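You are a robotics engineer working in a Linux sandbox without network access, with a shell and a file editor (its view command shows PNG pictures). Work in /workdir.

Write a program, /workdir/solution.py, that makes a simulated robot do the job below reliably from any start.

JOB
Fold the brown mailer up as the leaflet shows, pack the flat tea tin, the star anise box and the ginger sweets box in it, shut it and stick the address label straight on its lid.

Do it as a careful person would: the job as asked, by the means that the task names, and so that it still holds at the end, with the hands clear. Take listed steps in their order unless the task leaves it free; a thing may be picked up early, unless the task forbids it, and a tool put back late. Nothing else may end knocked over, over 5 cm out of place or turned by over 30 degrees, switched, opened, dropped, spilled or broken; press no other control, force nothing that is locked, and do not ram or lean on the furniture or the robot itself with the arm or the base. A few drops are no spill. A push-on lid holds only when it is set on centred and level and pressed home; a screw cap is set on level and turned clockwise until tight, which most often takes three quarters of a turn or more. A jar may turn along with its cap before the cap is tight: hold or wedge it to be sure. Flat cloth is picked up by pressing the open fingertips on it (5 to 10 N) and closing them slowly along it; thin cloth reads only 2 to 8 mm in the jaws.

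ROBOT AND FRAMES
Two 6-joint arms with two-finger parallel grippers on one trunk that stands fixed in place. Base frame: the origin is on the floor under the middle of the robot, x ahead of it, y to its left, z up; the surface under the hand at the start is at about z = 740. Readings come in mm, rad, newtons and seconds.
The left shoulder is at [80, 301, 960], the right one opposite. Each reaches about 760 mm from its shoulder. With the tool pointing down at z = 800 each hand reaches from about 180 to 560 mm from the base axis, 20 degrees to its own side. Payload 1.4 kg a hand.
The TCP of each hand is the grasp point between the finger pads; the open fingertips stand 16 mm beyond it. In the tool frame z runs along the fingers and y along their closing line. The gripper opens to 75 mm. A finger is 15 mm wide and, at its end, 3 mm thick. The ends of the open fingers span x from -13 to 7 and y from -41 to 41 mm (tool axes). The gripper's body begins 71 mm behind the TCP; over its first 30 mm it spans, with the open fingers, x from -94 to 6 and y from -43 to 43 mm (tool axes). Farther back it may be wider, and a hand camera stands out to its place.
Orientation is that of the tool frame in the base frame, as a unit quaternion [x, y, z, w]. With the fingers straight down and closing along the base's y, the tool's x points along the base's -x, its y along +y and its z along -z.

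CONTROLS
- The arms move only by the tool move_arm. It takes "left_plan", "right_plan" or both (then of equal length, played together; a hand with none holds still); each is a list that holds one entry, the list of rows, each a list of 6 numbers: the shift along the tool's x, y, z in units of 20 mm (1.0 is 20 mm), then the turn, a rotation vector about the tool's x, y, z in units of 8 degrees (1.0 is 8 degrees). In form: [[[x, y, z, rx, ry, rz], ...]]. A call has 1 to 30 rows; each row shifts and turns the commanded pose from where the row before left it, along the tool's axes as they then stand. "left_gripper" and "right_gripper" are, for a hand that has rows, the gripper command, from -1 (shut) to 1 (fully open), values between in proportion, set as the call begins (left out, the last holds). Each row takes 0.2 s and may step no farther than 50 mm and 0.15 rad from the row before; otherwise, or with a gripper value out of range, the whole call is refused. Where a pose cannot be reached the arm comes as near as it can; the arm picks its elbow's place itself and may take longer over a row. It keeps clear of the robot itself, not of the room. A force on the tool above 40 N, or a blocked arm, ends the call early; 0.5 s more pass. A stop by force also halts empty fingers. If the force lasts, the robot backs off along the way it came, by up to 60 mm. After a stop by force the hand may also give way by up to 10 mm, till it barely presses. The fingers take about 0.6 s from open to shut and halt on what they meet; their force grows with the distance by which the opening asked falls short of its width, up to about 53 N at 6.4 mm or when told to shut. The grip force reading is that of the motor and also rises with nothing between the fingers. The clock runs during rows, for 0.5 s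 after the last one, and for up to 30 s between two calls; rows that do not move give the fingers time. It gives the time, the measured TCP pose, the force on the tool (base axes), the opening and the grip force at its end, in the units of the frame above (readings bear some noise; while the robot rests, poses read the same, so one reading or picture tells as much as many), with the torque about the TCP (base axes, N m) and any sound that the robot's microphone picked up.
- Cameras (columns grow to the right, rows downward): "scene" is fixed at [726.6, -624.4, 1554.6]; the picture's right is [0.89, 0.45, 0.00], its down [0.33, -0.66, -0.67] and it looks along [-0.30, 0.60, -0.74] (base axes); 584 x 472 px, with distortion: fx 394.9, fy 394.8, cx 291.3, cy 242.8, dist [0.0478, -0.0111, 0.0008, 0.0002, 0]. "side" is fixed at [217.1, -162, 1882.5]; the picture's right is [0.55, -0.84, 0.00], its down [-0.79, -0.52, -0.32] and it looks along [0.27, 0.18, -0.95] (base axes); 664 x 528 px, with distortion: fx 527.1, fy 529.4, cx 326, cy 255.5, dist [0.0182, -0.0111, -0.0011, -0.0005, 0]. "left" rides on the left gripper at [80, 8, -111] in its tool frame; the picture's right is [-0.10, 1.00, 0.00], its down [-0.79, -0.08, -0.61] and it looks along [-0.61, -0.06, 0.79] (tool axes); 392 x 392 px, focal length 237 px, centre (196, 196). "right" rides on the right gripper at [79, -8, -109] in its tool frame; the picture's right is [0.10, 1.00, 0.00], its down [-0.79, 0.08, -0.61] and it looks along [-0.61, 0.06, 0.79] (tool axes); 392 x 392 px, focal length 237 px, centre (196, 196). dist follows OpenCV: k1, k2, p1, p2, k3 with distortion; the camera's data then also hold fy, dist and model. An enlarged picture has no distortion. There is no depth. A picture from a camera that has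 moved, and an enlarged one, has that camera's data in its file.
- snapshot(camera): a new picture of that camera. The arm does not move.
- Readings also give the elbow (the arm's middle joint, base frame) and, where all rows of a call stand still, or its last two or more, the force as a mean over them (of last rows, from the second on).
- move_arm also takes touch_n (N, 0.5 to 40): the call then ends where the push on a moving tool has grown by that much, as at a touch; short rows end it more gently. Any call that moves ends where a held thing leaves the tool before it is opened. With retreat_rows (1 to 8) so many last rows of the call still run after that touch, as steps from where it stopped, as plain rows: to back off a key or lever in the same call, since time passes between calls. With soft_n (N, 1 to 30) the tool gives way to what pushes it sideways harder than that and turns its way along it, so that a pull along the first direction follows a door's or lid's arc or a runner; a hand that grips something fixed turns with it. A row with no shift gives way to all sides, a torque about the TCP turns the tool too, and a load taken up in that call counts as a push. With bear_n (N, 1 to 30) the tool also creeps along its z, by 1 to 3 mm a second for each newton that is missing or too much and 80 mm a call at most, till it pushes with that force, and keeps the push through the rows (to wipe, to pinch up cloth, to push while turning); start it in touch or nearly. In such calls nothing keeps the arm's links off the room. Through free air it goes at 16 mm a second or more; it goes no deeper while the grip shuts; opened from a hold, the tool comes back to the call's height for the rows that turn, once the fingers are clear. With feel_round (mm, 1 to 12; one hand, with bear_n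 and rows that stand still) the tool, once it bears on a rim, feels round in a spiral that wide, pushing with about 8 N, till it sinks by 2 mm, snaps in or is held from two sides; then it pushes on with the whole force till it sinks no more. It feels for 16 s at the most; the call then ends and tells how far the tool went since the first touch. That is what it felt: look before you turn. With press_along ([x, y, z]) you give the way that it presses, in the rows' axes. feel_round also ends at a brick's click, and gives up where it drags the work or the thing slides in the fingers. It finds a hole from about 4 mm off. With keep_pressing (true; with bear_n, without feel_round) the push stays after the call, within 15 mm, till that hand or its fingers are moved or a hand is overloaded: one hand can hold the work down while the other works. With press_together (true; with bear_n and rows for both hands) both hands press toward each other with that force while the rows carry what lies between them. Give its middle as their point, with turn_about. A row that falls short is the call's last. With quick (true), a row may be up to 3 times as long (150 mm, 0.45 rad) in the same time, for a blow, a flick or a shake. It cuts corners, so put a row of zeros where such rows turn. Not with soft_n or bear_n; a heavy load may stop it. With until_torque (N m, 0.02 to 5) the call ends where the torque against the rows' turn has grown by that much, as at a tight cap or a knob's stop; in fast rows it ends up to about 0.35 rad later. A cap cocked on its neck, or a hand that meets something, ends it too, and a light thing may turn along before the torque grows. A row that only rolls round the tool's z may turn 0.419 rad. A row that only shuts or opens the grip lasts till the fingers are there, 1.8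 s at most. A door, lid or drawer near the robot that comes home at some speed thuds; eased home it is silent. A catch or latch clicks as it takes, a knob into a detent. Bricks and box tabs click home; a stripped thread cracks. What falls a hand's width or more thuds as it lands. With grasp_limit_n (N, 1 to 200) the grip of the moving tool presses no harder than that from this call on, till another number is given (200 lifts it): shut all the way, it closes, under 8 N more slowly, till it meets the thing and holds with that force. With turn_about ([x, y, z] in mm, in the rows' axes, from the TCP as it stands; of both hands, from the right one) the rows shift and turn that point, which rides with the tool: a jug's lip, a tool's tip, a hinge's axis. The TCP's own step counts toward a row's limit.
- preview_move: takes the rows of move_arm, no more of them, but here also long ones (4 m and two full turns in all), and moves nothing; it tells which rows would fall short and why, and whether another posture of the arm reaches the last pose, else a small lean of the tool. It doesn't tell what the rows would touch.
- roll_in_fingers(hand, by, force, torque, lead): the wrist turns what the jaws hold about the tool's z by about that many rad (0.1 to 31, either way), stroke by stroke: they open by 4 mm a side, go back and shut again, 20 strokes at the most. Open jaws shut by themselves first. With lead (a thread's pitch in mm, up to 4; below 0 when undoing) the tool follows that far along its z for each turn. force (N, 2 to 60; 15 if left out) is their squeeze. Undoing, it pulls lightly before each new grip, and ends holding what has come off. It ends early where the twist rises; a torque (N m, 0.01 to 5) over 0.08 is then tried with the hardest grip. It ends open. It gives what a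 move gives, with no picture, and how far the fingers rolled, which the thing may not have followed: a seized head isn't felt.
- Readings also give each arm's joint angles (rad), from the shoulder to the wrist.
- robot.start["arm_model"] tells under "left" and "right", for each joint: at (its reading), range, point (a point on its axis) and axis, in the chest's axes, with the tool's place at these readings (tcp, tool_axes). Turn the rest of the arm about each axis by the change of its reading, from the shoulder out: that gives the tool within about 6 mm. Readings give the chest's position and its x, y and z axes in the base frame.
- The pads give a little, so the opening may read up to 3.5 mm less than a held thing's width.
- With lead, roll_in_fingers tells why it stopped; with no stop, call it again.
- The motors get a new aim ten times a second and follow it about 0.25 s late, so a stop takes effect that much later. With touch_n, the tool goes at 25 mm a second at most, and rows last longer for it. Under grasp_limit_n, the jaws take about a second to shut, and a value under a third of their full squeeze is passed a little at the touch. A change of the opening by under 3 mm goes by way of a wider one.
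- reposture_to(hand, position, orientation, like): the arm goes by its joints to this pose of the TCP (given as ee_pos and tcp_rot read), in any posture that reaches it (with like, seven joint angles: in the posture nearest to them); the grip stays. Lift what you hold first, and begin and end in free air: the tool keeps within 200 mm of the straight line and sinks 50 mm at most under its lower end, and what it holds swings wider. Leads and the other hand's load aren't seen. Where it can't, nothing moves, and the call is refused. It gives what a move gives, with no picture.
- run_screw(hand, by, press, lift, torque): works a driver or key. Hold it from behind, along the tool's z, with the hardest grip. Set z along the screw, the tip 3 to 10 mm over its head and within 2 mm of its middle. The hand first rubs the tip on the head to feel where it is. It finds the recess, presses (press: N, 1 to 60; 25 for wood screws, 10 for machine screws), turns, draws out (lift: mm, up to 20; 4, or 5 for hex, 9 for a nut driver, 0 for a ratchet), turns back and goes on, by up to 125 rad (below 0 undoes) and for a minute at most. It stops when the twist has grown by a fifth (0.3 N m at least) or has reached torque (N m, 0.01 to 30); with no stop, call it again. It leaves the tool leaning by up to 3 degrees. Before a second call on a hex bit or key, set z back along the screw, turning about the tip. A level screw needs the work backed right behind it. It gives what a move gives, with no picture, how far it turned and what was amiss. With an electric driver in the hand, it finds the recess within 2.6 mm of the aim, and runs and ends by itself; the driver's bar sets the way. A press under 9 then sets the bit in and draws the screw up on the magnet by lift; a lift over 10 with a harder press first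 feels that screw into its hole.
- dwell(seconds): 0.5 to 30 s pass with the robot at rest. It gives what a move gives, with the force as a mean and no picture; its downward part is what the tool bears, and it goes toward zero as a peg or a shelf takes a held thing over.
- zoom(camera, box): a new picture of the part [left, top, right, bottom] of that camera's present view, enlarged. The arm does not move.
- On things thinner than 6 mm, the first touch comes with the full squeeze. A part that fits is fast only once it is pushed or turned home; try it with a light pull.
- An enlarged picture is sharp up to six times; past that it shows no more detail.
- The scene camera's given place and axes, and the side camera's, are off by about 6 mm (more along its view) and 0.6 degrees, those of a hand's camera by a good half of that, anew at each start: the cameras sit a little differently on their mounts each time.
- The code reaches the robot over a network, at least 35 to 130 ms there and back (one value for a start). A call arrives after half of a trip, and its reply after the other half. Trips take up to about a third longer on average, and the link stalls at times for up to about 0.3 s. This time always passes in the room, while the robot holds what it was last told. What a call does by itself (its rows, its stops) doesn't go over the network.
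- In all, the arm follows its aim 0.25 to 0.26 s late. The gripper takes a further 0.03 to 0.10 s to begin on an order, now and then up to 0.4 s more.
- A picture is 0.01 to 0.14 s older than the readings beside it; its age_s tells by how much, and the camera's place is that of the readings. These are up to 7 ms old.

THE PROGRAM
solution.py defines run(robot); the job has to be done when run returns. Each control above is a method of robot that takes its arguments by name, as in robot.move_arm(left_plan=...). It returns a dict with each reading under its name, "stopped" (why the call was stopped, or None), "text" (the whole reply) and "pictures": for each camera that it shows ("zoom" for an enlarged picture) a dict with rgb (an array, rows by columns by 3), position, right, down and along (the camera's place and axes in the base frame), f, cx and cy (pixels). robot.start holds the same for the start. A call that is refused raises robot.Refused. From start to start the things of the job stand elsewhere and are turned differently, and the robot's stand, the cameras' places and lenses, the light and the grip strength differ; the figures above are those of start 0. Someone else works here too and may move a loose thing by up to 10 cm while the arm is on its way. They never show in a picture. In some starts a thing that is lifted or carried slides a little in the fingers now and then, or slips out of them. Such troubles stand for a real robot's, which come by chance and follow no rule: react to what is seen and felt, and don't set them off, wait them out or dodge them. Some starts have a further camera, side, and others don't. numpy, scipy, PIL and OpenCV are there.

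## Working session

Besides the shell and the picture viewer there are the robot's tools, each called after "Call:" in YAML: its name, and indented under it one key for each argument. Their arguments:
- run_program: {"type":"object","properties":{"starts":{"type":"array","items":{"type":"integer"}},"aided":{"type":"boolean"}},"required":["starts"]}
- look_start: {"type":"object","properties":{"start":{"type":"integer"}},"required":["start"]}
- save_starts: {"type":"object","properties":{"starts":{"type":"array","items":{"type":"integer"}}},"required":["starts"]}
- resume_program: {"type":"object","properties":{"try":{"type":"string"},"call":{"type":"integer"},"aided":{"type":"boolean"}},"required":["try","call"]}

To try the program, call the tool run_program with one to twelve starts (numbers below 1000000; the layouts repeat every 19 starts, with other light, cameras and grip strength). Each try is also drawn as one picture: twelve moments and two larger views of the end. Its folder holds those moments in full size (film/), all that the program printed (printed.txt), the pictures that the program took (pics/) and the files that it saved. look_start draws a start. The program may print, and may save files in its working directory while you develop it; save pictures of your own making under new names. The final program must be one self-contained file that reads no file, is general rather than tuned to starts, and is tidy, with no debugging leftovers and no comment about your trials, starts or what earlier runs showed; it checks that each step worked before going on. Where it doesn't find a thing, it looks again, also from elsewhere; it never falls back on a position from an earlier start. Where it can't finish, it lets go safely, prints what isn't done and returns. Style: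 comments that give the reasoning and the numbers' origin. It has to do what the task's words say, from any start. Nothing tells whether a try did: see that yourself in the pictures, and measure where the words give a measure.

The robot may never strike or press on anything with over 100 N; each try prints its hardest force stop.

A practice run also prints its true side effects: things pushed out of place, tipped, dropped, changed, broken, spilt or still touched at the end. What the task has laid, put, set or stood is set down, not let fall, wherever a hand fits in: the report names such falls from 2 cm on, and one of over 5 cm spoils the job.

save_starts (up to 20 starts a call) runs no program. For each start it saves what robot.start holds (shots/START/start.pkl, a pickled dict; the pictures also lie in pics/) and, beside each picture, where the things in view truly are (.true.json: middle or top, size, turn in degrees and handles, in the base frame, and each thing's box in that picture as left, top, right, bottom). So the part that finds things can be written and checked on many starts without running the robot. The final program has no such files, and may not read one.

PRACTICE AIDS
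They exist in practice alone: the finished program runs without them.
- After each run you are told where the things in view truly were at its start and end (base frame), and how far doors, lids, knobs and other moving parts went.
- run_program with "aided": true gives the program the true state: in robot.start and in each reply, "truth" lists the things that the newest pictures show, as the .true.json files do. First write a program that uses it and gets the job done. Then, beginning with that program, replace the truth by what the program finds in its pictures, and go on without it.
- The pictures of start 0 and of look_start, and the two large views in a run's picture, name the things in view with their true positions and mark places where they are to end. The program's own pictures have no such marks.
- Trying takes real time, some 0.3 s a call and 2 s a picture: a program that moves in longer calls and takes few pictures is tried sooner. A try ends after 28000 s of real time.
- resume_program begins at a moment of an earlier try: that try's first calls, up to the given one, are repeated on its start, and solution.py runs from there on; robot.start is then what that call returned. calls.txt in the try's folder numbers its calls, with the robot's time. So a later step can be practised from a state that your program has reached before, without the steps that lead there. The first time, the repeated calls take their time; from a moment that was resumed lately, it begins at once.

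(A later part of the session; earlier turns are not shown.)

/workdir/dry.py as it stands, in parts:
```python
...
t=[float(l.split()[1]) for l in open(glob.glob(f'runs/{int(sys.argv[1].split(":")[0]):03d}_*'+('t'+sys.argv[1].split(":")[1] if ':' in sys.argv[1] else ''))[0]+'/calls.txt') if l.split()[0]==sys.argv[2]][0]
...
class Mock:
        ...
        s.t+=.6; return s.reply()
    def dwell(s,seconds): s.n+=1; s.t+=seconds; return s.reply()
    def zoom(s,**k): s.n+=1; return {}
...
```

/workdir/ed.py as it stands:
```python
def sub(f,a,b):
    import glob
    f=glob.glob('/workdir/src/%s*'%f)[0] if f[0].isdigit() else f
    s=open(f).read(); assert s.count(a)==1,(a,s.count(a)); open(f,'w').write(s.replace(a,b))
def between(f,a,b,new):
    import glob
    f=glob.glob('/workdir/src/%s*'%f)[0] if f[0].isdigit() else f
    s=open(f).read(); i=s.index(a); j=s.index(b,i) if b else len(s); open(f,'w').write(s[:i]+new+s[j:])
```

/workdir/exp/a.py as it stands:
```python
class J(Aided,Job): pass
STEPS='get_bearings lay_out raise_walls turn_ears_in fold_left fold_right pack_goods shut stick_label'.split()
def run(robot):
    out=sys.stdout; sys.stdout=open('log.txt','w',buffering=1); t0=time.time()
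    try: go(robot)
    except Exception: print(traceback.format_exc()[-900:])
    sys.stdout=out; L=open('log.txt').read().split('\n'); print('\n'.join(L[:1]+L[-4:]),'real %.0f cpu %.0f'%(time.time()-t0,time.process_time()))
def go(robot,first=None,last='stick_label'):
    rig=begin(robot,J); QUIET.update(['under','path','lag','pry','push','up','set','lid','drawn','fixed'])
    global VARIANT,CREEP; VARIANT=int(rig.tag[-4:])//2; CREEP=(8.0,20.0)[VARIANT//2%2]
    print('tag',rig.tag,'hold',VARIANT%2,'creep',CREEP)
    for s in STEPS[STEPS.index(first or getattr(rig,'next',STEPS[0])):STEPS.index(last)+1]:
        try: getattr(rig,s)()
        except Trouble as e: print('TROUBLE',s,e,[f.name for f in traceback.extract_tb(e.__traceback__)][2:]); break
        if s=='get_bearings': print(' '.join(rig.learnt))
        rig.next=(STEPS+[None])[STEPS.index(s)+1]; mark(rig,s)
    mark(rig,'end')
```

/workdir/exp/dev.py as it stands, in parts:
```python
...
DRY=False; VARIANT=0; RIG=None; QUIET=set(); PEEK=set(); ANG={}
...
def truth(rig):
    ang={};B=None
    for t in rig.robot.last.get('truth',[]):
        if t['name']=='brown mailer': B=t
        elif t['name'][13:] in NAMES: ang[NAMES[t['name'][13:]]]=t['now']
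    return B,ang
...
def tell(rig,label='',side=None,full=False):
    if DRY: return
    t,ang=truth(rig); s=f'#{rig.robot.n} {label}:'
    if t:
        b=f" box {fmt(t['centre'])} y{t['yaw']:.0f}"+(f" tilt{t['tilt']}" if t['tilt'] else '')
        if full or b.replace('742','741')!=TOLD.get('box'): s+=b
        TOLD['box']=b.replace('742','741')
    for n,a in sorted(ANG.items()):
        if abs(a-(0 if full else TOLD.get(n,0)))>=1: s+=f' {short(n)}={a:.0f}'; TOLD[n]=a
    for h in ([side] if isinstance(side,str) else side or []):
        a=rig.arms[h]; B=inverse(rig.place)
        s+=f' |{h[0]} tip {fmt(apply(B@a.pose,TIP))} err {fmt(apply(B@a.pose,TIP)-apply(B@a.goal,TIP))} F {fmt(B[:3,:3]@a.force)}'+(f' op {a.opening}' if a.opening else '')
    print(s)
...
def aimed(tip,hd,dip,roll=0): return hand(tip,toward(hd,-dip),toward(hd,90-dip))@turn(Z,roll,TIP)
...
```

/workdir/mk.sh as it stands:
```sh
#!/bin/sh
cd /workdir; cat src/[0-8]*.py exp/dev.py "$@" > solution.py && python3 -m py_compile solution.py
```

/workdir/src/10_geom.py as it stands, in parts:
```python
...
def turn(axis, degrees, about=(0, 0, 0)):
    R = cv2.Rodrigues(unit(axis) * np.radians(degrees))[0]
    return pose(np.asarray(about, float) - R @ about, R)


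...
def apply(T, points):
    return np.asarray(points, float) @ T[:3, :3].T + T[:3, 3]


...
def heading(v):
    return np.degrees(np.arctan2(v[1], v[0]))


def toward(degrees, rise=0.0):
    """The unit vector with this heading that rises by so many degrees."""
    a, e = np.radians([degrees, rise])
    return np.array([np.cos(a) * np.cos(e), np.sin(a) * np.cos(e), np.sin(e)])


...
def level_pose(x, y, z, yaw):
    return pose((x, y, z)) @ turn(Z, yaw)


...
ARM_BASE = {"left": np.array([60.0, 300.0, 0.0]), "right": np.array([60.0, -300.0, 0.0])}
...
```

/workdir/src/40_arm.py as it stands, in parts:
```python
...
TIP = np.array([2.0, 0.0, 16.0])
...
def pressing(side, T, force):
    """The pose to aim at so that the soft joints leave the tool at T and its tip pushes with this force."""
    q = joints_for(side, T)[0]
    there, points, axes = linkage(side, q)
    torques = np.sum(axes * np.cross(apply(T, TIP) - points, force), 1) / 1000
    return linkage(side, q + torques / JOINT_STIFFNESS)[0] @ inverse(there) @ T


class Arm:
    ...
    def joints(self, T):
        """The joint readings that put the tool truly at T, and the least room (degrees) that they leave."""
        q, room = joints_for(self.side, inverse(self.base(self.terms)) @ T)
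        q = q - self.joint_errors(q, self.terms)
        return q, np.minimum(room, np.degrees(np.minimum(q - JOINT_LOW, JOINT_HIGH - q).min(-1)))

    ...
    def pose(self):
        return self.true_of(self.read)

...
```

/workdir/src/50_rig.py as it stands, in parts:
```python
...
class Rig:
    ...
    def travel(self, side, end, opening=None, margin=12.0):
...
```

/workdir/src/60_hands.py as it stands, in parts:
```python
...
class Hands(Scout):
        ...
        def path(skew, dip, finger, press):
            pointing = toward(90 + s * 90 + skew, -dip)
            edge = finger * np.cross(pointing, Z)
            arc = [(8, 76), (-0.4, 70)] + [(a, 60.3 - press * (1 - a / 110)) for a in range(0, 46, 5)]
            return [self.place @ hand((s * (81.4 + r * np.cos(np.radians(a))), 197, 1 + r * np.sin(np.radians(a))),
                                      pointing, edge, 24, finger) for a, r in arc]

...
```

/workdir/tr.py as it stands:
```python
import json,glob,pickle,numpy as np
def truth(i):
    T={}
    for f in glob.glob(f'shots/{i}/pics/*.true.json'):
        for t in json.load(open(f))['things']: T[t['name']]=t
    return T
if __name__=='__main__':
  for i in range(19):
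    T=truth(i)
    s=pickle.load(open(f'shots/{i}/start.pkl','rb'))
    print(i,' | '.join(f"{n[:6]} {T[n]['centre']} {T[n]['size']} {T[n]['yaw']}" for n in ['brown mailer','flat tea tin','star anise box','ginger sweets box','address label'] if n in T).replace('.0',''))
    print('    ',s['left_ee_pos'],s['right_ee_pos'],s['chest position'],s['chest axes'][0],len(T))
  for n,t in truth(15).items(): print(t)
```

```bash
cd /workdir && export OMP_NUM_THREADS=1; cat dry2.py; sed -i 's/^    def dwell(s,seconds)/    def reposture_to(s,**k): s.n+=1; return s.reply()\n    def dwell(s,seconds)/' dry.py
cat >> exp/a.py <<'E'
def friction(rig):
    side='left'; a=rig.arms[side]
    def where(name):
        rig.robot.snapshot(camera='scene'); t=rig.robot.things[name]; return rig.offset@level_pose(*t['centre'][:2],740,t['yaw'])
    for name,dip,roll,op,F,d in (('star anise box',80,0,0,6,-20),('star anise box',46,0,0,6,-20),('star anise box',46,0,0,4,20),('star anise box',46,0,20,6,-20),('star anise box',80,0,20,6,30),
           ('ginger sweets box',46,0,0,12,-20),('ginger sweets box',46,0,20,6,-20),('ginger sweets box',46,90,0,8,-20),('ginger sweets box',50,0,20,12,-20)):
        T=where(name); hd=heading(T[:3,3]-ARM_BASE[side]); u=toward(hd); P=aimed(T[:3,3]+16*Z-(14*u if 'ging' in name else 0),hd,dip,0)@turn(Z,180+roll,TIP)
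        if a.joints(P)[1]<1: print('unreachable',name,dip,roll); continue
        rig.travel(side,pose(25*Z)@P,opening=op); rig.go(side,P,pressing(side,P,-F*Z),step=6); t0=apply(a.pose,TIP)
        Q=pose(d*u)@P; rig.go(side,pressing(side,Q,np.sign(d)*F/2*u-F*Z),step=5); t1=apply(a.pose,TIP); f=a.force
        rig.go(side,Q,pose(25*Z)@Q); print('FRIC',name[:4],dip,roll,op,F,d,'tip',t1-t0,t1[2].round(1),'F',f,'good',(where(name)-T)[:2,3])
        rig.things[name]=where(name)
E
sed -i "s/        if s=='get_bearings': print(' '.join(rig.learnt))/        if s=='get_bearings' and rig.tag.endswith('2630'): friction(rig)/" exp/a.py; ./mk.sh exp/a.py; timeout 550 python3 dry2.py lay_out fold_right 3 2>&1 | tail -30
```

```text
"""dry2.py layouts... : whole pipeline on ideal kinematics"""
import sys,json
from tr import truth as tt
exec(open('solution.py').read()); DRY=True
if os.environ.get('WP'): WORK_PLACE=level_pose(*eval(os.environ['WP']))
src=open('dry.py').read(); exec(src[src.index('class Mock'):src.index('t0=time')])
LEAF={0:(700,-219,-84),1:(593,-330,-110),2:(714,-268,-85),3:(579,-457,-72),4:(649,-294,-83),5:(602,-430,-89),6:(670,-439,-101),7:(720,-267,-96),8:(709,-424,-96),9:(769,-390,-91),10:(700,-300,-90),11:(662,-321,-88),12:(652,-221,-87),13:(599,-290,-109),14:(694,-366,-104),15:(662,-330,-90),16:(673,-579,-78),17:(633,-380,-98),18:(706,-161,-91)}
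class D(J):
    def spot_good(s,name,near,reach):
        if reach==30: s.things[name]=near
        return True
    def holds(s,name): return True
    def on_table(s,p): return (p[...,0]>270)&(p[...,1]<680)
    def spot_label(s,side,near,reach): s.aim_camera(side,near[:3,3],near[:3,3]+215*Z+95*unit((ARM_BASE[side]-near[:3,3])*(1,1,0))); return near
    def draw_near(s,name): a=s.things[name]; J.draw_near(s,name); print('    drew',name[:4],fmt(a[:2,3]),'->',fmt(s.things[name][:2,3]))
    def transfer(s,name,*a): J.transfer(s,name,*a); print('    moved',name[:4],fmt(s.things[name][:2,3])) if a[1]==50 else 0
    def drag(s,g): print('    drag',fmt(g[:2,3]),int(heading(g[:3,0]))); J.drag(s,g)
for i in map(int,sys.argv[3:]):
    st0=pickle.load(open(f'shots/{i}/start.pkl','rb')); T=tt(i)
    m=Mock.__new__(Mock); m.t=0; m.n=0; m.truth=[]; m.start=st0; m.op={h:75 for h in SIDES}
    RIG=rig=D(m); m.T={h:rig.arms[h].aim for h in SIDES}; m.last=st0; m.hook=lambda:0
    lp=lambda n:level_pose(*T[n]['centre'][:2],740,T[n]['yaw'])
    rig.place=lp('brown mailer') if sys.argv[1]=='lay_out' else WORK_PLACE; rig.angles=dict.fromkeys(list(PANELS)[1:],0.)
    rig.things={**{n:lp(n) if sys.argv[1]=='lay_out' else level_pose(330+110*k,480,740,110) for k,n in enumerate(GOODS)},'feeder':lp('address label'),'leaflet':level_pose(*LEAF[i][:2],740,LEAF[i][2])}
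    if sys.argv[1]=='stick_label': rig.angles=dict.fromkeys(rig.angles,90.)
    QUIET.update(['under','path','lag','pry']); 
    if os.environ.get('V'): QUIET.remove('path')
    print('== layout',i,fmt(rig.place[:2,3]),T['brown mailer']['yaw']); t0=time.time()
    try:
        rig.park('right','left')
        for s in STEPS[STEPS.index(sys.argv[1]):STEPS.index(sys.argv[2])+1]: getattr(rig,s)()
    except Trouble as e: print('    TROUBLE',e,[f.name for f in traceback.extract_tb(e.__traceback__)][1:])
    print('    %d calls %.0f s cpu %.0f'%(m.n,m.t,time.time()-t0))
== layout 3 358,-37 -121.0
    moved star 340,440
    moved ging 540,380
    drew flat 668,366 -> 534,217
    moved flat 460,460
    drag 357,62 -96
    drag 426,90 -81
    l fold the flap cost max 3.4 at 0, mean 2.3
    l fold the flap cost max 2.7 at 1, mean 0.7
    l fold the front cost max 3.2 at 0, mean 0.6
    l hold the front wall cost max 1.6 at 0, mean 1.6
    r hold the front wall cost max 2.1 at 3, mean 2.0
    204 calls 576 s cpu 43
```

Call:
run_program:
  starts: [39,41,47,50,56,45,49]
  aided: true

```text
start 39: the program ran to its end; ended at 3 s after 1 calls; force stops 0; side effects: none; picture: runs/051_start39/film.png
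truly, at the start (base frame, mm): brown mailer middle [340.0, 54.0, 741.0], turned -105.0 degrees; flat tea tin middle [249.0, 297.0, 748.0], turned 73.0 degrees; brown mailer inside top [344.0, 53.0, 743.0], turned -105.0 degrees; star anise box middle [394.0, 399.0, 748.0], turned 59.0 degrees; ginger sweets box middle [534.0, 285.0, 748.0], turned 117.0 degrees; address label middle [298.0, -366.0, 815.0], turned -94.0 degrees; brown mailer left inner wall middle [392.0, 251.0, 741.0], turned to 0.0 degrees (shut 90.0, open 0.0); brown mailer left wall top middle [382.0, 215.0, 741.0], turned to 0.0 degrees (shut 90.0, open 0.0); brown mailer right front ear middle [221.0, -35.0, 741.0], turned to -0.0 degrees (shut 90.0, open 0.0); brown mailer right outer wall middle [307.0, -69.0, 741.0], turned to -0.0 degrees (shut 90.0, open 0.0); brown mailer front wall middle [250.0, 78.0, 741.0], turned to 0.0 degrees (shut 90.0, open 0.0); brown mailer right wall top middle [297.0, -106.0, 741.0], turned to 0.0 degrees (shut 90.0, open 0.0); brown mailer left outer wall middle [372.0, 178.0, 741.0], turned to -0.0 degrees (shut 90.0, open 0.0); brown mailer left front ear middle [280.0, 190.0, 741.0], turned to -0.0 degrees (shut 90.0, open 0.0); brown mailer right inner wall middle [288.0, -142.0, 741.0], turned to 0.0 degrees (shut 90.0, open 0.0); brown mailer right back ear middle [399.0, -82.0, 741.0], turned to 0.0 degrees (shut 90.0, open 0.0)
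truly, at the end (base frame, mm): brown mailer middle [340.0, 54.0, 741.0], turned -105.0 degrees; flat tea tin middle [249.0, 297.0, 748.0], turned 73.0 degrees; brown mailer inside top [344.0, 53.0, 743.0], turned -105.0 degrees; star anise box middle [394.0, 399.0, 748.0], turned 59.0 degrees; ginger sweets box middle [534.0, 285.0, 748.0], turned 117.0 degrees; address label middle [298.0, -366.0, 815.0], turned -94.0 degrees; brown mailer left inner wall middle [392.0, 251.0, 741.0], turned to 0.0 degrees (shut 90.0, open 0.0); brown mailer left wall top middle [382.0, 215.0, 741.0], turned to 0.0 degrees (shut 90.0, open 0.0); brown mailer left outer wall middle [372.0, 178.0, 741.0], turned to -0.0 degrees (shut 90.0, open 0.0); brown mailer right outer wall middle [307.0, -69.0, 741.0], turned to -0.0 degrees (shut 90.0, open 0.0); brown mailer left front ear middle [280.0, 190.0, 741.0], turned to -0.0 degrees (shut 90.0, open 0.0); brown mailer right wall top middle [297.0, -106.0, 741.0], turned to 0.0 degrees (shut 90.0, open 0.0); brown mailer right front ear middle [221.0, -35.0, 741.0], turned to -0.0 degrees (shut 90.0, open 0.0); brown mailer right inner wall middle [288.0, -142.0, 741.0], turned to 0.0 degrees (shut 90.0, open 0.0); brown mailer right back ear middle [399.0, -82.0, 741.0], turned to 0.0 degrees (shut 90.0, open 0.0); brown mailer left back ear middle [459.0, 143.0, 741.0], turned to 0.0 degrees (shut 90.0, open 0.0)
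truly, parts that move: brown mailer left inner wall turns from 90 (shut) to 0 (open) degrees: 0 at the start, 0 to 0 on the way, 0 at the end; brown mailer left wall top turns from 90 (shut) to 0 (open) degrees: 0 at the start, 0 to 0 on the way, 0 at the end; brown mailer right front ear turns from 90 (shut) to 0 (open) degrees: -0 at the start, -0 to -0 on the way, -0 at the end; brown mailer right outer wall turns from 90 (shut) to 0 (open) degrees: -0 at the start, -0 to -0 on the way, -0 at the end; brown mailer front wall turns from 90 (shut) to 0 (open) degrees: 0 at the start, 0 to 0 on the way, 0 at the end; brown mailer right wall top turns from 90 (shut) to 0 (open) degrees: 0 at the start, 0 to 0 on the way, 0 at the end; brown mailer left outer wall turns from 90 (shut) to 0 (open) degrees: -0 at the start, -0 to -0 on the way, -0 at the end; brown mailer left front ear turns from 90 (shut) to 0 (open) degrees: -0 at the start, -0 to -0 on the way, -0 at the end
tag 231735-8606 hold 1 creep 20.0
                 ~^^^^^^^^
TypeError: 'NoneType' object is not subscriptable

 real 3 cpu 1

start 41: the program ran to its end; ended at 3 s after 1 calls; force stops 0; side effects: none; picture: runs/051_start41/film.png
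truly, at the start (base frame, mm): brown mailer middle [358.0, -37.0, 741.0], turned -121.0 degrees; flat tea tin middle [669.0, 366.0, 748.0], turned -148.0 degrees; brown mailer inside top [361.0, -39.0, 743.0], turned -121.0 degrees; star anise box middle [335.0, 222.0, 748.0], turned -156.0 degrees; ginger sweets box middle [485.0, 285.0, 748.0], turned -82.0 degrees; address label middle [328.0, -391.0, 815.0], turned -99.0 degrees; brown mailer right outer wall middle [293.0, -147.0, 741.0], turned to -0.0 degrees (shut 90.0, open 0.0); brown mailer right wall top middle [273.0, -180.0, 741.0], turned to 0.0 degrees (shut 90.0, open 0.0); brown mailer right back ear middle [378.0, -184.0, 741.0], turned to 0.0 degrees (shut 90.0, open 0.0); brown mailer right front ear middle [219.0, -90.0, 741.0], turned to -0.0 degrees (shut 90.0, open 0.0); brown mailer right inner wall middle [255.0, -212.0, 741.0], turned to 0.0 degrees (shut 90.0, open 0.0); brown mailer back wall middle [439.0, -85.0, 741.0], turned to -0.0 degrees (shut 90.0, open 0.0); brown mailer front wall middle [278.0, 10.0, 741.0], turned to 0.0 degrees (shut 90.0, open 0.0); brown mailer right lid wing middle [463.0, -225.0, 741.0], turned to 0.0 degrees (shut 90.0, open 0.0); brown mailer lid middle [518.0, -132.0, 741.0], turned to -0.0 degrees (shut 90.0, open 0.0); brown mailer left outer wall middle [423.0, 73.0, 741.0], turned to -0.0 degrees (shut 90.0, open 0.0)
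truly, at the end (base frame, mm): brown mailer middle [358.0, -37.0, 741.0], turned -121.0 degrees; flat tea tin middle [669.0, 366.0, 748.0], turned -148.0 degrees; brown mailer inside top [361.0, -39.0, 743.0], turned -121.0 degrees; star anise box middle [335.0, 222.0, 748.0], turned -156.0 degrees; ginger sweets box middle [485.0, 285.0, 748.0], turned -82.0 degrees; address label middle [328.0, -391.0, 815.0], turned -99.0 degrees; brown mailer right front ear middle [219.0, -90.0, 741.0], turned to -0.0 degrees (shut 90.0, open 0.0); brown mailer right outer wall middle [293.0, -147.0, 741.0], turned to -0.0 degrees (shut 90.0, open 0.0); brown mailer front wall middle [278.0, 10.0, 741.0], turned to 0.0 degrees (shut 90.0, open 0.0); brown mailer right wall top middle [273.0, -180.0, 741.0], turned to 0.0 degrees (shut 90.0, open 0.0); brown mailer right back ear middle [378.0, -184.0, 741.0], turned to 0.0 degrees (shut 90.0, open 0.0); brown mailer back wall middle [439.0, -85.0, 741.0], turned to -0.0 degrees (shut 90.0, open 0.0); brown mailer right inner wall middle [255.0, -212.0, 741.0], turned to 0.0 degrees (shut 90.0, open 0.0); brown mailer left front ear middle [338.0, 110.0, 741.0], turned to -0.0 degrees (shut 90.0, open 0.0); brown mailer left outer wall middle [423.0, 73.0, 741.0], turned to -0.0 degrees (shut 90.0, open 0.0); brown mailer left back ear middle [496.0, 16.0, 741.0], turned to 0.0 degrees (shut 90.0, open 0.0)
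truly, parts that move: brown mailer right outer wall turns from 90 (shut) to 0 (open) degrees: -0 at the start, -0 to -0 on the way, -0 at the end; brown mailer right wall top turns from 90 (shut) to 0 (open) degrees: 0 at the start, 0 to 0 on the way, 0 at the end; brown mailer right back ear turns from 90 (shut) to 0 (open) degrees: 0 at the start, 0 to 0 on the way, 0 at the end; brown mailer right front ear turns from 90 (shut) to 0 (open) degrees: -0 at the start, -0 to -0 on the way, -0 at the end; brown mailer right inner wall turns from 90 (shut) to 0 (open) degrees: 0 at the start, 0 to 0 on the way, 0 at the end; brown mailer back wall turns from 90 (shut) to 0 (open) degrees: -0 at the start, -0 to -0 on the way, -0 at the end; brown mailer front wall turns from 90 (shut) to 0 (open) degrees: 0 at the start, 0 to 0 on the way, 0 at the end; brown mailer right lid wing turns from 90 (shut) to 0 (open) degrees: 0 at the start, 0 to 0 on the way, 0 at the end
tag 231734-1048 hold 0 creep 8.0
                 ~^^^^^^^^
TypeError: 'NoneType' object is not subscriptable

 real 4 cpu 1

start 47: the program ran to its end; ended at 2 s after 1 calls; force stops 0; side effects: none; picture: runs/051_start47/film.png
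truly, at the start (base frame, mm): brown mailer middle [420.0, -100.0, 741.0], turned -52.0 degrees; flat tea tin middle [385.0, 172.0, 748.0], turned -117.0 degrees; brown mailer inside top [423.0, -98.0, 743.0], turned -52.0 degrees; star anise box middle [449.0, 340.0, 748.0], turned 46.0 degrees; ginger sweets box middle [513.0, 212.0, 748.0], turned 125.0 degrees; address label middle [355.0, -408.0, 815.0], turned -52.0 degrees; brown mailer front wall middle [346.0, -158.0, 741.0], turned to 0.0 degrees (shut 90.0, open 0.0); brown mailer left front ear middle [275.0, -66.0, 741.0], turned to -0.0 degrees (shut 90.0, open 0.0); brown mailer left outer wall middle [341.0, 0.0, 741.0], turned to -0.0 degrees (shut 90.0, open 0.0); brown mailer right front ear middle [419.0, -249.0, 741.0], turned to -0.0 degrees (shut 90.0, open 0.0); brown mailer left wall top middle [317.0, 30.0, 741.0], turned to -0.0 degrees (shut 90.0, open 0.0); brown mailer right outer wall middle [499.0, -201.0, 741.0], turned to -0.0 degrees (shut 90.0, open 0.0); brown mailer left inner wall middle [294.0, 59.0, 741.0], turned to 0.0 degrees (shut 90.0, open 0.0); brown mailer back wall middle [493.0, -42.0, 741.0], turned to -0.0 degrees (shut 90.0, open 0.0); label feeder middle [385.0, -385.0, 777.0], turned -52.0 degrees; brown mailer left back ear middle [420.0, 48.0, 741.0], turned to 0.0 degrees (shut 90.0, open 0.0)
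truly, at the end (base frame, mm): brown mailer middle [420.0, -100.0, 741.0], turned -52.0 degrees; flat tea tin middle [385.0, 172.0, 748.0], turned -117.0 degrees; brown mailer inside top [423.0, -98.0, 743.0], turned -52.0 degrees; star anise box middle [449.0, 340.0, 748.0], turned 46.0 degrees; ginger sweets box middle [513.0, 212.0, 748.0], turned 125.0 degrees; address label middle [355.0, -408.0, 815.0], turned -52.0 degrees; brown mailer left front ear middle [275.0, -66.0, 741.0], turned to -0.0 degrees (shut 90.0, open 0.0); brown mailer left outer wall middle [341.0, 0.0, 741.0], turned to -0.0 degrees (shut 90.0, open 0.0); brown mailer front wall middle [346.0, -158.0, 741.0], turned to 0.0 degrees (shut 90.0, open 0.0); brown mailer left wall top middle [317.0, 30.0, 741.0], turned to -0.0 degrees (shut 90.0, open 0.0); brown mailer left inner wall middle [294.0, 59.0, 741.0], turned to 0.0 degrees (shut 90.0, open 0.0); brown mailer left back ear middle [420.0, 48.0, 741.0], turned to 0.0 degrees (shut 90.0, open 0.0); brown mailer back wall middle [493.0, -42.0, 741.0], turned to -0.0 degrees (shut 90.0, open 0.0); brown mailer right front ear middle [419.0, -249.0, 741.0], turned to -0.0 degrees (shut 90.0, open 0.0); brown mailer right outer wall middle [499.0, -201.0, 741.0], turned to -0.0 degrees (shut 90.0, open 0.0); brown mailer left lid wing middle [499.0, 99.0, 741.0], turned to 0.0 degrees (shut 90.0, open 0.0)
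truly, parts that move: brown mailer front wall turns from 90 (shut) to 0 (open) degrees: 0 at the start, 0 to 0 on the way, 0 at the end; brown mailer left front ear turns from 90 (shut) to 0 (open) degrees: -0 at the start, -0 to -0 on the way, -0 at the end; brown mailer left outer wall turns from 90 (shut) to 0 (open) degrees: -0 at the start, -0 to -0 on the way, -0 at the end; brown mailer right front ear turns from 90 (shut) to 0 (open) degrees: -0 at the start, -0 to -0 on the way, -0 at the end; brown mailer left wall top turns from 90 (shut) to 0 (open) degrees: -0 at the start, -0 to -0 on the way, -0 at the end; brown mailer right outer wall turns from 90 (shut) to 0 (open) degrees: -0 at the start, -0 to -0 on the way, -0 at the end; brown mailer left inner wall turns from 90 (shut) to 0 (open) degrees: 0 at the start, 0 to 0 on the way, 0 at the end; brown mailer back wall turns from 90 (shut) to 0 (open) degrees: -0 at the start, -0 to -0 on the way, -0 at the end
tag 231735-1553 hold 0 creep 8.0
                 ~^^^^^^^^
TypeError: 'NoneType' object is not subscriptable

 real 3 cpu 1

start 50: the program ran to its end; ended at 3 s after 1 calls; force stops 0; side effects: none; picture: runs/051_start50/film.png
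truly, at the start (base frame, mm): brown mailer middle [344.0, 92.0, 741.0], turned -97.0 degrees; flat tea tin middle [301.0, 560.0, 748.0], turned -135.0 degrees; brown mailer inside top [348.0, 91.0, 743.0], turned -97.0 degrees; star anise box middle [436.0, 432.0, 748.0], turned 154.0 degrees; ginger sweets box middle [563.0, 283.0, 748.0], turned 60.0 degrees; address label middle [409.0, -266.0, 815.0], turned -65.0 degrees; brown mailer right front ear middle [239.0, -13.0, 741.0], turned to -0.0 degrees (shut 90.0, open 0.0); brown mailer right outer wall middle [329.0, -36.0, 741.0], turned to -0.0 degrees (shut 90.0, open 0.0); brown mailer right wall top middle [325.0, -73.0, 741.0], turned to 0.0 degrees (shut 90.0, open 0.0); brown mailer right inner wall middle [320.0, -110.0, 741.0], turned to 0.0 degrees (shut 90.0, open 0.0); brown mailer front wall middle [252.0, 102.0, 741.0], turned to 0.0 degrees (shut 90.0, open 0.0); brown mailer right back ear middle [422.0, -35.0, 741.0], turned to 0.0 degrees (shut 90.0, open 0.0); brown mailer back wall middle [437.0, 81.0, 741.0], turned to -0.0 degrees (shut 90.0, open 0.0); brown mailer left inner wall middle [368.0, 293.0, 741.0], turned to 0.0 degrees (shut 90.0, open 0.0); brown mailer left wall top middle [364.0, 256.0, 741.0], turned to 0.0 degrees (shut 90.0, open 0.0); brown mailer right lid wing middle [516.0, -37.0, 741.0], turned to 0.0 degrees (shut 90.0, open 0.0)
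truly, at the end (base frame, mm): brown mailer middle [344.0, 92.0, 741.0], turned -97.0 degrees; flat tea tin middle [301.0, 560.0, 748.0], turned -135.0 degrees; brown mailer inside top [348.0, 91.0, 743.0], turned -97.0 degrees; star anise box middle [436.0, 432.0, 748.0], turned 154.0 degrees; ginger sweets box middle [563.0, 283.0, 748.0], turned 60.0 degrees; address label middle [409.0, -266.0, 815.0], turned -65.0 degrees; brown mailer right wall top middle [325.0, -73.0, 741.0], turned to 0.0 degrees (shut 90.0, open 0.0); brown mailer right inner wall middle [320.0, -110.0, 741.0], turned to 0.0 degrees (shut 90.0, open 0.0); brown mailer right outer wall middle [329.0, -36.0, 741.0], turned to -0.0 degrees (shut 90.0, open 0.0); brown mailer right front ear middle [239.0, -13.0, 741.0], turned to -0.0 degrees (shut 90.0, open 0.0); brown mailer right back ear middle [422.0, -35.0, 741.0], turned to 0.0 degrees (shut 90.0, open 0.0); brown mailer left inner wall middle [368.0, 293.0, 741.0], turned to 0.0 degrees (shut 90.0, open 0.0); brown mailer front wall middle [252.0, 102.0, 741.0], turned to 0.0 degrees (shut 90.0, open 0.0); label feeder middle [444.0, -250.0, 777.0], turned -65.0 degrees; brown mailer left wall top middle [364.0, 256.0, 741.0], turned to 0.0 degrees (shut 90.0, open 0.0); brown mailer left front ear middle [266.0, 218.0, 741.0], turned to -0.0 degrees (shut 90.0, open 0.0)
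truly, parts that move: brown mailer right front ear turns from 90 (shut) to 0 (open) degrees: -0 at the start, -0 to -0 on the way, -0 at the end; brown mailer right outer wall turns from 90 (shut) to 0 (open) degrees: -0 at the start, -0 to -0 on the way, -0 at the end; brown mailer right wall top turns from 90 (shut) to 0 (open) degrees: 0 at the start, 0 to 0 on the way, 0 at the end; brown mailer right inner wall turns from 90 (shut) to 0 (open) degrees: 0 at the start, 0 to 0 on the way, 0 at the end; brown mailer front wall turns from 90 (shut) to 0 (open) degrees: 0 at the start, 0 to 0 on the way, 0 at the end; brown mailer right back ear turns from 90 (shut) to 0 (open) degrees: 0 at the start, 0 to 0 on the way, 0 at the end; brown mailer back wall turns from 90 (shut) to 0 (open) degrees: -0 at the start, -0 to -0 on the way, -0 at the end; brown mailer left inner wall turns from 90 (shut) to 0 (open) degrees: 0 at the start, 0 to 0 on the way, 0 at the end
tag 231734-1446 hold 1 creep 20.0
                 ~^^^^^^^^
TypeError: 'NoneType' object is not subscriptable

 real 3 cpu 1

start 56: the program ran to its end; ended at 4 s after 1 calls; force stops 0; side effects: none; picture: runs/051_start56/film.png
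truly, at the start (base frame, mm): brown mailer middle [496.0, 230.0, 741.0], turned 164.0 degrees; flat tea tin middle [309.0, 488.0, 748.0], turned -35.0 degrees; brown mailer inside top [495.0, 226.0, 743.0], turned 164.0 degrees; star anise box middle [415.0, 584.0, 748.0], turned 31.0 degrees; ginger sweets box middle [548.0, 422.0, 748.0], turned -14.0 degrees; address label middle [504.0, -234.0, 815.0], turned -108.0 degrees; brown mailer right lid wing middle [340.0, 82.0, 741.0], turned to 0.0 degrees (shut 90.0, open 0.0); brown mailer right front ear middle [410.0, 351.0, 741.0], turned to -0.0 degrees (shut 90.0, open 0.0); brown mailer right inner wall middle [301.0, 287.0, 741.0], turned to 0.0 degrees (shut 90.0, open 0.0); brown mailer right wall top middle [337.0, 276.0, 741.0], turned to 0.0 degrees (shut 90.0, open 0.0); brown mailer tuck flap middle [419.0, -33.0, 741.0], turned to -0.0 degrees (shut 90.0, open 0.0); brown mailer right outer wall middle [373.0, 266.0, 741.0], turned to -0.0 degrees (shut 90.0, open 0.0); brown mailer lid middle [444.0, 52.0, 741.0], turned to -0.0 degrees (shut 90.0, open 0.0); brown mailer right back ear middle [358.0, 174.0, 741.0], turned to 0.0 degrees (shut 90.0, open 0.0); brown mailer back wall middle [470.0, 140.0, 741.0], turned to -0.0 degrees (shut 90.0, open 0.0); brown mailer front wall middle [522.0, 319.0, 741.0], turned to 0.0 degrees (shut 90.0, open 0.0)
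truly, at the end (base frame, mm): brown mailer middle [496.0, 230.0, 741.0], turned 164.0 degrees; flat tea tin middle [309.0, 488.0, 748.0], turned -35.0 degrees; brown mailer inside top [495.0, 226.0, 743.0], turned 164.0 degrees; star anise box middle [415.0, 584.0, 748.0], turned 31.0 degrees; ginger sweets box middle [548.0, 422.0, 748.0], turned -14.0 degrees; address label middle [504.0, -234.0, 815.0], turned -108.0 degrees; brown mailer right front ear middle [410.0, 351.0, 741.0], turned to -0.0 degrees (shut 90.0, open 0.0); brown mailer right inner wall middle [301.0, 287.0, 741.0], turned to 0.0 degrees (shut 90.0, open 0.0); brown mailer right wall top middle [337.0, 276.0, 741.0], turned to 0.0 degrees (shut 90.0, open 0.0); brown mailer right outer wall middle [373.0, 266.0, 741.0], turned to -0.0 degrees (shut 90.0, open 0.0); brown mailer tuck flap middle [419.0, -33.0, 741.0], turned to -0.0 degrees (shut 90.0, open 0.0); brown mailer right lid wing middle [340.0, 82.0, 741.0], turned to 0.0 degrees (shut 90.0, open 0.0); brown mailer lid middle [444.0, 52.0, 741.0], turned to -0.0 degrees (shut 90.0, open 0.0); brown mailer front wall middle [522.0, 319.0, 741.0], turned to 0.0 degrees (shut 90.0, open 0.0); brown mailer right back ear middle [358.0, 174.0, 741.0], turned to 0.0 degrees (shut 90.0, open 0.0); brown mailer left lid wing middle [547.0, 21.0, 741.0], turned to 0.0 degrees (shut 90.0, open 0.0)
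truly, parts that move: brown mailer right lid wing turns from 90 (shut) to 0 (open) degrees: 0 at the start, 0 to 0 on the way, 0 at the end; brown mailer right front ear turns from 90 (shut) to 0 (open) degrees: -0 at the start, -0 to -0 on the way, -0 at the end; brown mailer right inner wall turns from 90 (shut) to 0 (open) degrees: 0 at the start, 0 to 0 on the way, 0 at the end; brown mailer right wall top turns from 90 (shut) to 0 (open) degrees: 0 at the start, 0 to 0 on the way, 0 at the end; brown mailer tuck flap turns from 90 (shut) to 0 (open) degrees: -0 at the start, -0 to -0 on the way, -0 at the end; brown mailer right outer wall turns from 90 (shut) to 0 (open) degrees: -0 at the start, -0 to -0 on the way, -0 at the end; brown mailer lid turns from 90 (shut) to 0 (open) degrees: -0 at the start, -0 to -0 on the way, -0 at the end; brown mailer right back ear turns from 90 (shut) to 0 (open) degrees: 0 at the start, 0 to 0 on the way, 0 at the end
tag 231735-3252 hold 0 creep 20.0
                 ~^^^^^^^^
TypeError: 'NoneType' object is not subscriptable

 real 4 cpu 1

start 45: the program ran to its end; ended at 4 s after 1 calls; force stops 0; side effects: none; picture: runs/051_start45/film.png
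truly, at the start (base frame, mm): brown mailer middle [458.0, 29.0, 741.0], turned -120.0 degrees; flat tea tin middle [430.0, 321.0, 748.0], turned -175.0 degrees; brown mailer inside top [461.0, 27.0, 743.0], turned -120.0 degrees; star anise box middle [531.0, 455.0, 748.0], turned 111.0 degrees; ginger sweets box middle [657.0, 446.0, 748.0], turned -27.0 degrees; address label middle [507.0, -356.0, 815.0], turned -69.0 degrees; label feeder middle [542.0, -343.0, 777.0], turned -69.0 degrees; brown mailer left front ear middle [437.0, 176.0, 741.0], turned to -0.0 degrees (shut 90.0, open 0.0); brown mailer right inner wall middle [356.0, -146.0, 741.0], turned to 0.0 degrees (shut 90.0, open 0.0); brown mailer front wall middle [377.0, 76.0, 741.0], turned to 0.0 degrees (shut 90.0, open 0.0); brown mailer right wall top middle [375.0, -114.0, 741.0], turned to 0.0 degrees (shut 90.0, open 0.0); brown mailer left outer wall middle [522.0, 140.0, 741.0], turned to -0.0 degrees (shut 90.0, open 0.0); brown mailer left wall top middle [541.0, 173.0, 741.0], turned to 0.0 degrees (shut 90.0, open 0.0); brown mailer left inner wall middle [560.0, 205.0, 741.0], turned to 0.0 degrees (shut 90.0, open 0.0); brown mailer right outer wall middle [394.0, -81.0, 741.0], turned to -0.0 degrees (shut 90.0, open 0.0); brown mailer right back ear middle [479.0, -118.0, 741.0], turned to 0.0 degrees (shut 90.0, open 0.0)
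truly, at the end (base frame, mm): brown mailer middle [458.0, 29.0, 741.0], turned -120.0 degrees; flat tea tin middle [430.0, 321.0, 748.0], turned -175.0 degrees; brown mailer inside top [461.0, 27.0, 743.0], turned -120.0 degrees; star anise box middle [531.0, 455.0, 748.0], turned 111.0 degrees; ginger sweets box middle [657.0, 446.0, 748.0], turned -27.0 degrees; address label middle [507.0, -356.0, 815.0], turned -69.0 degrees; brown mailer right front ear middle [320.0, -25.0, 741.0], turned to -0.0 degrees (shut 90.0, open 0.0); brown mailer right wall top middle [375.0, -114.0, 741.0], turned to 0.0 degrees (shut 90.0, open 0.0); brown mailer right outer wall middle [394.0, -81.0, 741.0], turned to -0.0 degrees (shut 90.0, open 0.0); brown mailer right inner wall middle [356.0, -146.0, 741.0], turned to 0.0 degrees (shut 90.0, open 0.0); brown mailer front wall middle [377.0, 76.0, 741.0], turned to 0.0 degrees (shut 90.0, open 0.0); brown mailer right back ear middle [479.0, -118.0, 741.0], turned to 0.0 degrees (shut 90.0, open 0.0); brown mailer left front ear middle [437.0, 176.0, 741.0], turned to -0.0 degrees (shut 90.0, open 0.0); brown mailer back wall middle [539.0, -18.0, 741.0], turned to -0.0 degrees (shut 90.0, open 0.0); brown mailer left outer wall middle [522.0, 140.0, 741.0], turned to -0.0 degrees (shut 90.0, open 0.0); brown mailer left wall top middle [541.0, 173.0, 741.0], turned to 0.0 degrees (shut 90.0, open 0.0)
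truly, parts that move: brown mailer left front ear turns from 90 (shut) to 0 (open) degrees: -0 at the start, -0 to -0 on the way, -0 at the end; brown mailer right inner wall turns from 90 (shut) to 0 (open) degrees: 0 at the start, 0 to 0 on the way, 0 at the end; brown mailer front wall turns from 90 (shut) to 0 (open) degrees: 0 at the start, 0 to 0 on the way, 0 at the end; brown mailer right wall top turns from 90 (shut) to 0 (open) degrees: 0 at the start, 0 to 0 on the way, 0 at the end; brown mailer left outer wall turns from 90 (shut) to 0 (open) degrees: -0 at the start, -0 to -0 on the way, -0 at the end; brown mailer left wall top turns from 90 (shut) to 0 (open) degrees: 0 at the start, 0 to 0 on the way, 0 at the end; brown mailer left inner wall turns from 90 (shut) to 0 (open) degrees: 0 at the start, 0 to 0 on the way, 0 at the end; brown mailer right outer wall turns from 90 (shut) to 0 (open) degrees: -0 at the start, -0 to -0 on the way, -0 at the end
tag 231734-2754 hold 1 creep 8.0
                 ~^^^^^^^^
TypeError: 'NoneType' object is not subscriptable

 real 4 cpu 1

start 49: the program ran to its end; ended at 3 s after 1 calls; force stops 0; side effects: none; picture: runs/051_start49/film.png
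truly, at the start (base frame, mm): brown mailer middle [459.0, 90.0, 742.0], turned -118.0 degrees; flat tea tin middle [569.0, 395.0, 748.0], turned 111.0 degrees; brown mailer inside top [462.0, 89.0, 743.0], turned -118.0 degrees; star anise box middle [414.0, 466.0, 748.0], turned 112.0 degrees; ginger sweets box middle [760.0, 323.0, 748.0], turned -29.0 degrees; address label middle [452.0, -264.0, 815.0], turned -110.0 degrees; brown mailer right front ear middle [322.0, 32.0, 741.0], turned to 0.0 degrees (shut 90.0, open 0.0); brown mailer right inner wall middle [362.0, -88.0, 742.0], turned to 0.0 degrees (shut 90.0, open 0.0); brown mailer right wall top middle [380.0, -55.0, 742.0], turned to -0.0 degrees (shut 90.0, open 0.0); brown mailer left front ear middle [433.0, 237.0, 742.0], turned to 0.0 degrees (shut 90.0, open 0.0); brown mailer right outer wall middle [398.0, -22.0, 742.0], turned to 0.0 degrees (shut 90.0, open 0.0); brown mailer front wall middle [377.0, 135.0, 742.0], turned to 0.0 degrees (shut 90.0, open 0.0); brown mailer left outer wall middle [520.0, 203.0, 742.0], turned to -0.0 degrees (shut 90.0, open 0.0); brown mailer left wall top middle [538.0, 236.0, 742.0], turned to 0.0 degrees (shut 90.0, open 0.0); brown mailer left inner wall middle [555.0, 269.0, 741.0], turned to 0.0 degrees (shut 90.0, open 0.0); brown mailer right back ear middle [484.0, -56.0, 742.0], turned to 0.0 degrees (shut 90.0, open 0.0)
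truly, at the end (base frame, mm): brown mailer middle [459.0, 90.0, 742.0], turned -118.0 degrees; flat tea tin middle [569.0, 395.0, 748.0], turned 111.0 degrees; brown mailer inside top [462.0, 89.0, 743.0], turned -118.0 degrees; star anise box middle [414.0, 466.0, 748.0], turned 112.0 degrees; ginger sweets box middle [760.0, 323.0, 748.0], turned -29.0 degrees; address label middle [452.0, -264.0, 815.0], turned -110.0 degrees; brown mailer left front ear middle [433.0, 237.0, 742.0], turned to 0.0 degrees (shut 90.0, open 0.0); brown mailer right inner wall middle [362.0, -88.0, 742.0], turned to 0.0 degrees (shut 90.0, open 0.0); brown mailer right wall top middle [380.0, -55.0, 742.0], turned to -0.0 degrees (shut 90.0, open 0.0); brown mailer right front ear middle [322.0, 32.0, 741.0], turned to 0.0 degrees (shut 90.0, open 0.0); brown mailer front wall middle [377.0, 135.0, 742.0], turned to 0.0 degrees (shut 90.0, open 0.0); brown mailer right outer wall middle [398.0, -22.0, 742.0], turned to 0.0 degrees (shut 90.0, open 0.0); brown mailer left outer wall middle [520.0, 203.0, 742.0], turned to -0.0 degrees (shut 90.0, open 0.0); brown mailer left wall top middle [538.0, 236.0, 742.0], turned to 0.0 degrees (shut 90.0, open 0.0); brown mailer left inner wall middle [555.0, 269.0, 741.0], turned to 0.0 degrees (shut 90.0, open 0.0); brown mailer right back ear middle [484.0, -56.0, 742.0], turned to 0.0 degrees (shut 90.0, open 0.0)
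truly, parts that move: brown mailer right front ear turns from 90 (shut) to 0 (open) degrees: 0 at the start, 0 to 0 on the way, 0 at the end; brown mailer right inner wall turns from 90 (shut) to 0 (open) degrees: 0 at the start, 0 to 0 on the way, 0 at the end; brown mailer right wall top turns from 90 (shut) to 0 (open) degrees: -0 at the start, -0 to -0 on the way, -0 at the end; brown mailer left front ear turns from 90 (shut) to 0 (open) degrees: 0 at the start, 0 to 0 on the way, 0 at the end; brown mailer right outer wall turns from 90 (shut) to 0 (open) degrees: 0 at the start, 0 to 0 on the way, 0 at the end; brown mailer front wall turns from 90 (shut) to 0 (open) degrees: 0 at the start, 0 to 0 on the way, 0 at the end; brown mailer left outer wall turns from 90 (shut) to 0 (open) degrees: -0 at the start, -0 to -0 on the way, -0 at the end; brown mailer left wall top turns from 90 (shut) to 0 (open) degrees: 0 at the start, 0 to 0 on the way, 0 at the end
tag 231734-2630 hold 1 creep 20.0
                 ~^^^^^^^^
TypeError: 'NoneType' object is not subscriptable

 real 3 cpu 1
```

```bash
cd /workdir && tail -22 runs/051_start39/log.txt | grep "in \|Error"; python3 - <<'E'
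import sys; sys.path.insert(0,'.')
from ed import *
sub('exp/dev.py','''    if DRY: return
    t,ang=truth(rig); s=''','''    if DRY or rig.place is None: return
    t,ang=truth(rig); s=''')
E
./mk.sh exp/a.py; rm -rf runs/051_*
```

```text
", line 910, in park
  File "solution.py", line 901, in aim_camera
  File "solution.py", line 811, in travel
  File "solution.py", line 1818, in note
    elif len(a)==1 and isinstance(a[0],(str,tuple)) and (a[0] in SIDES or a[0]==SIDES): tell(RIG,label,a[0])
  File "solution.py", line 1800, in tell
  File "solution.py", line 46, in inverse
TypeError: 'NoneType' object is not subscriptable
```

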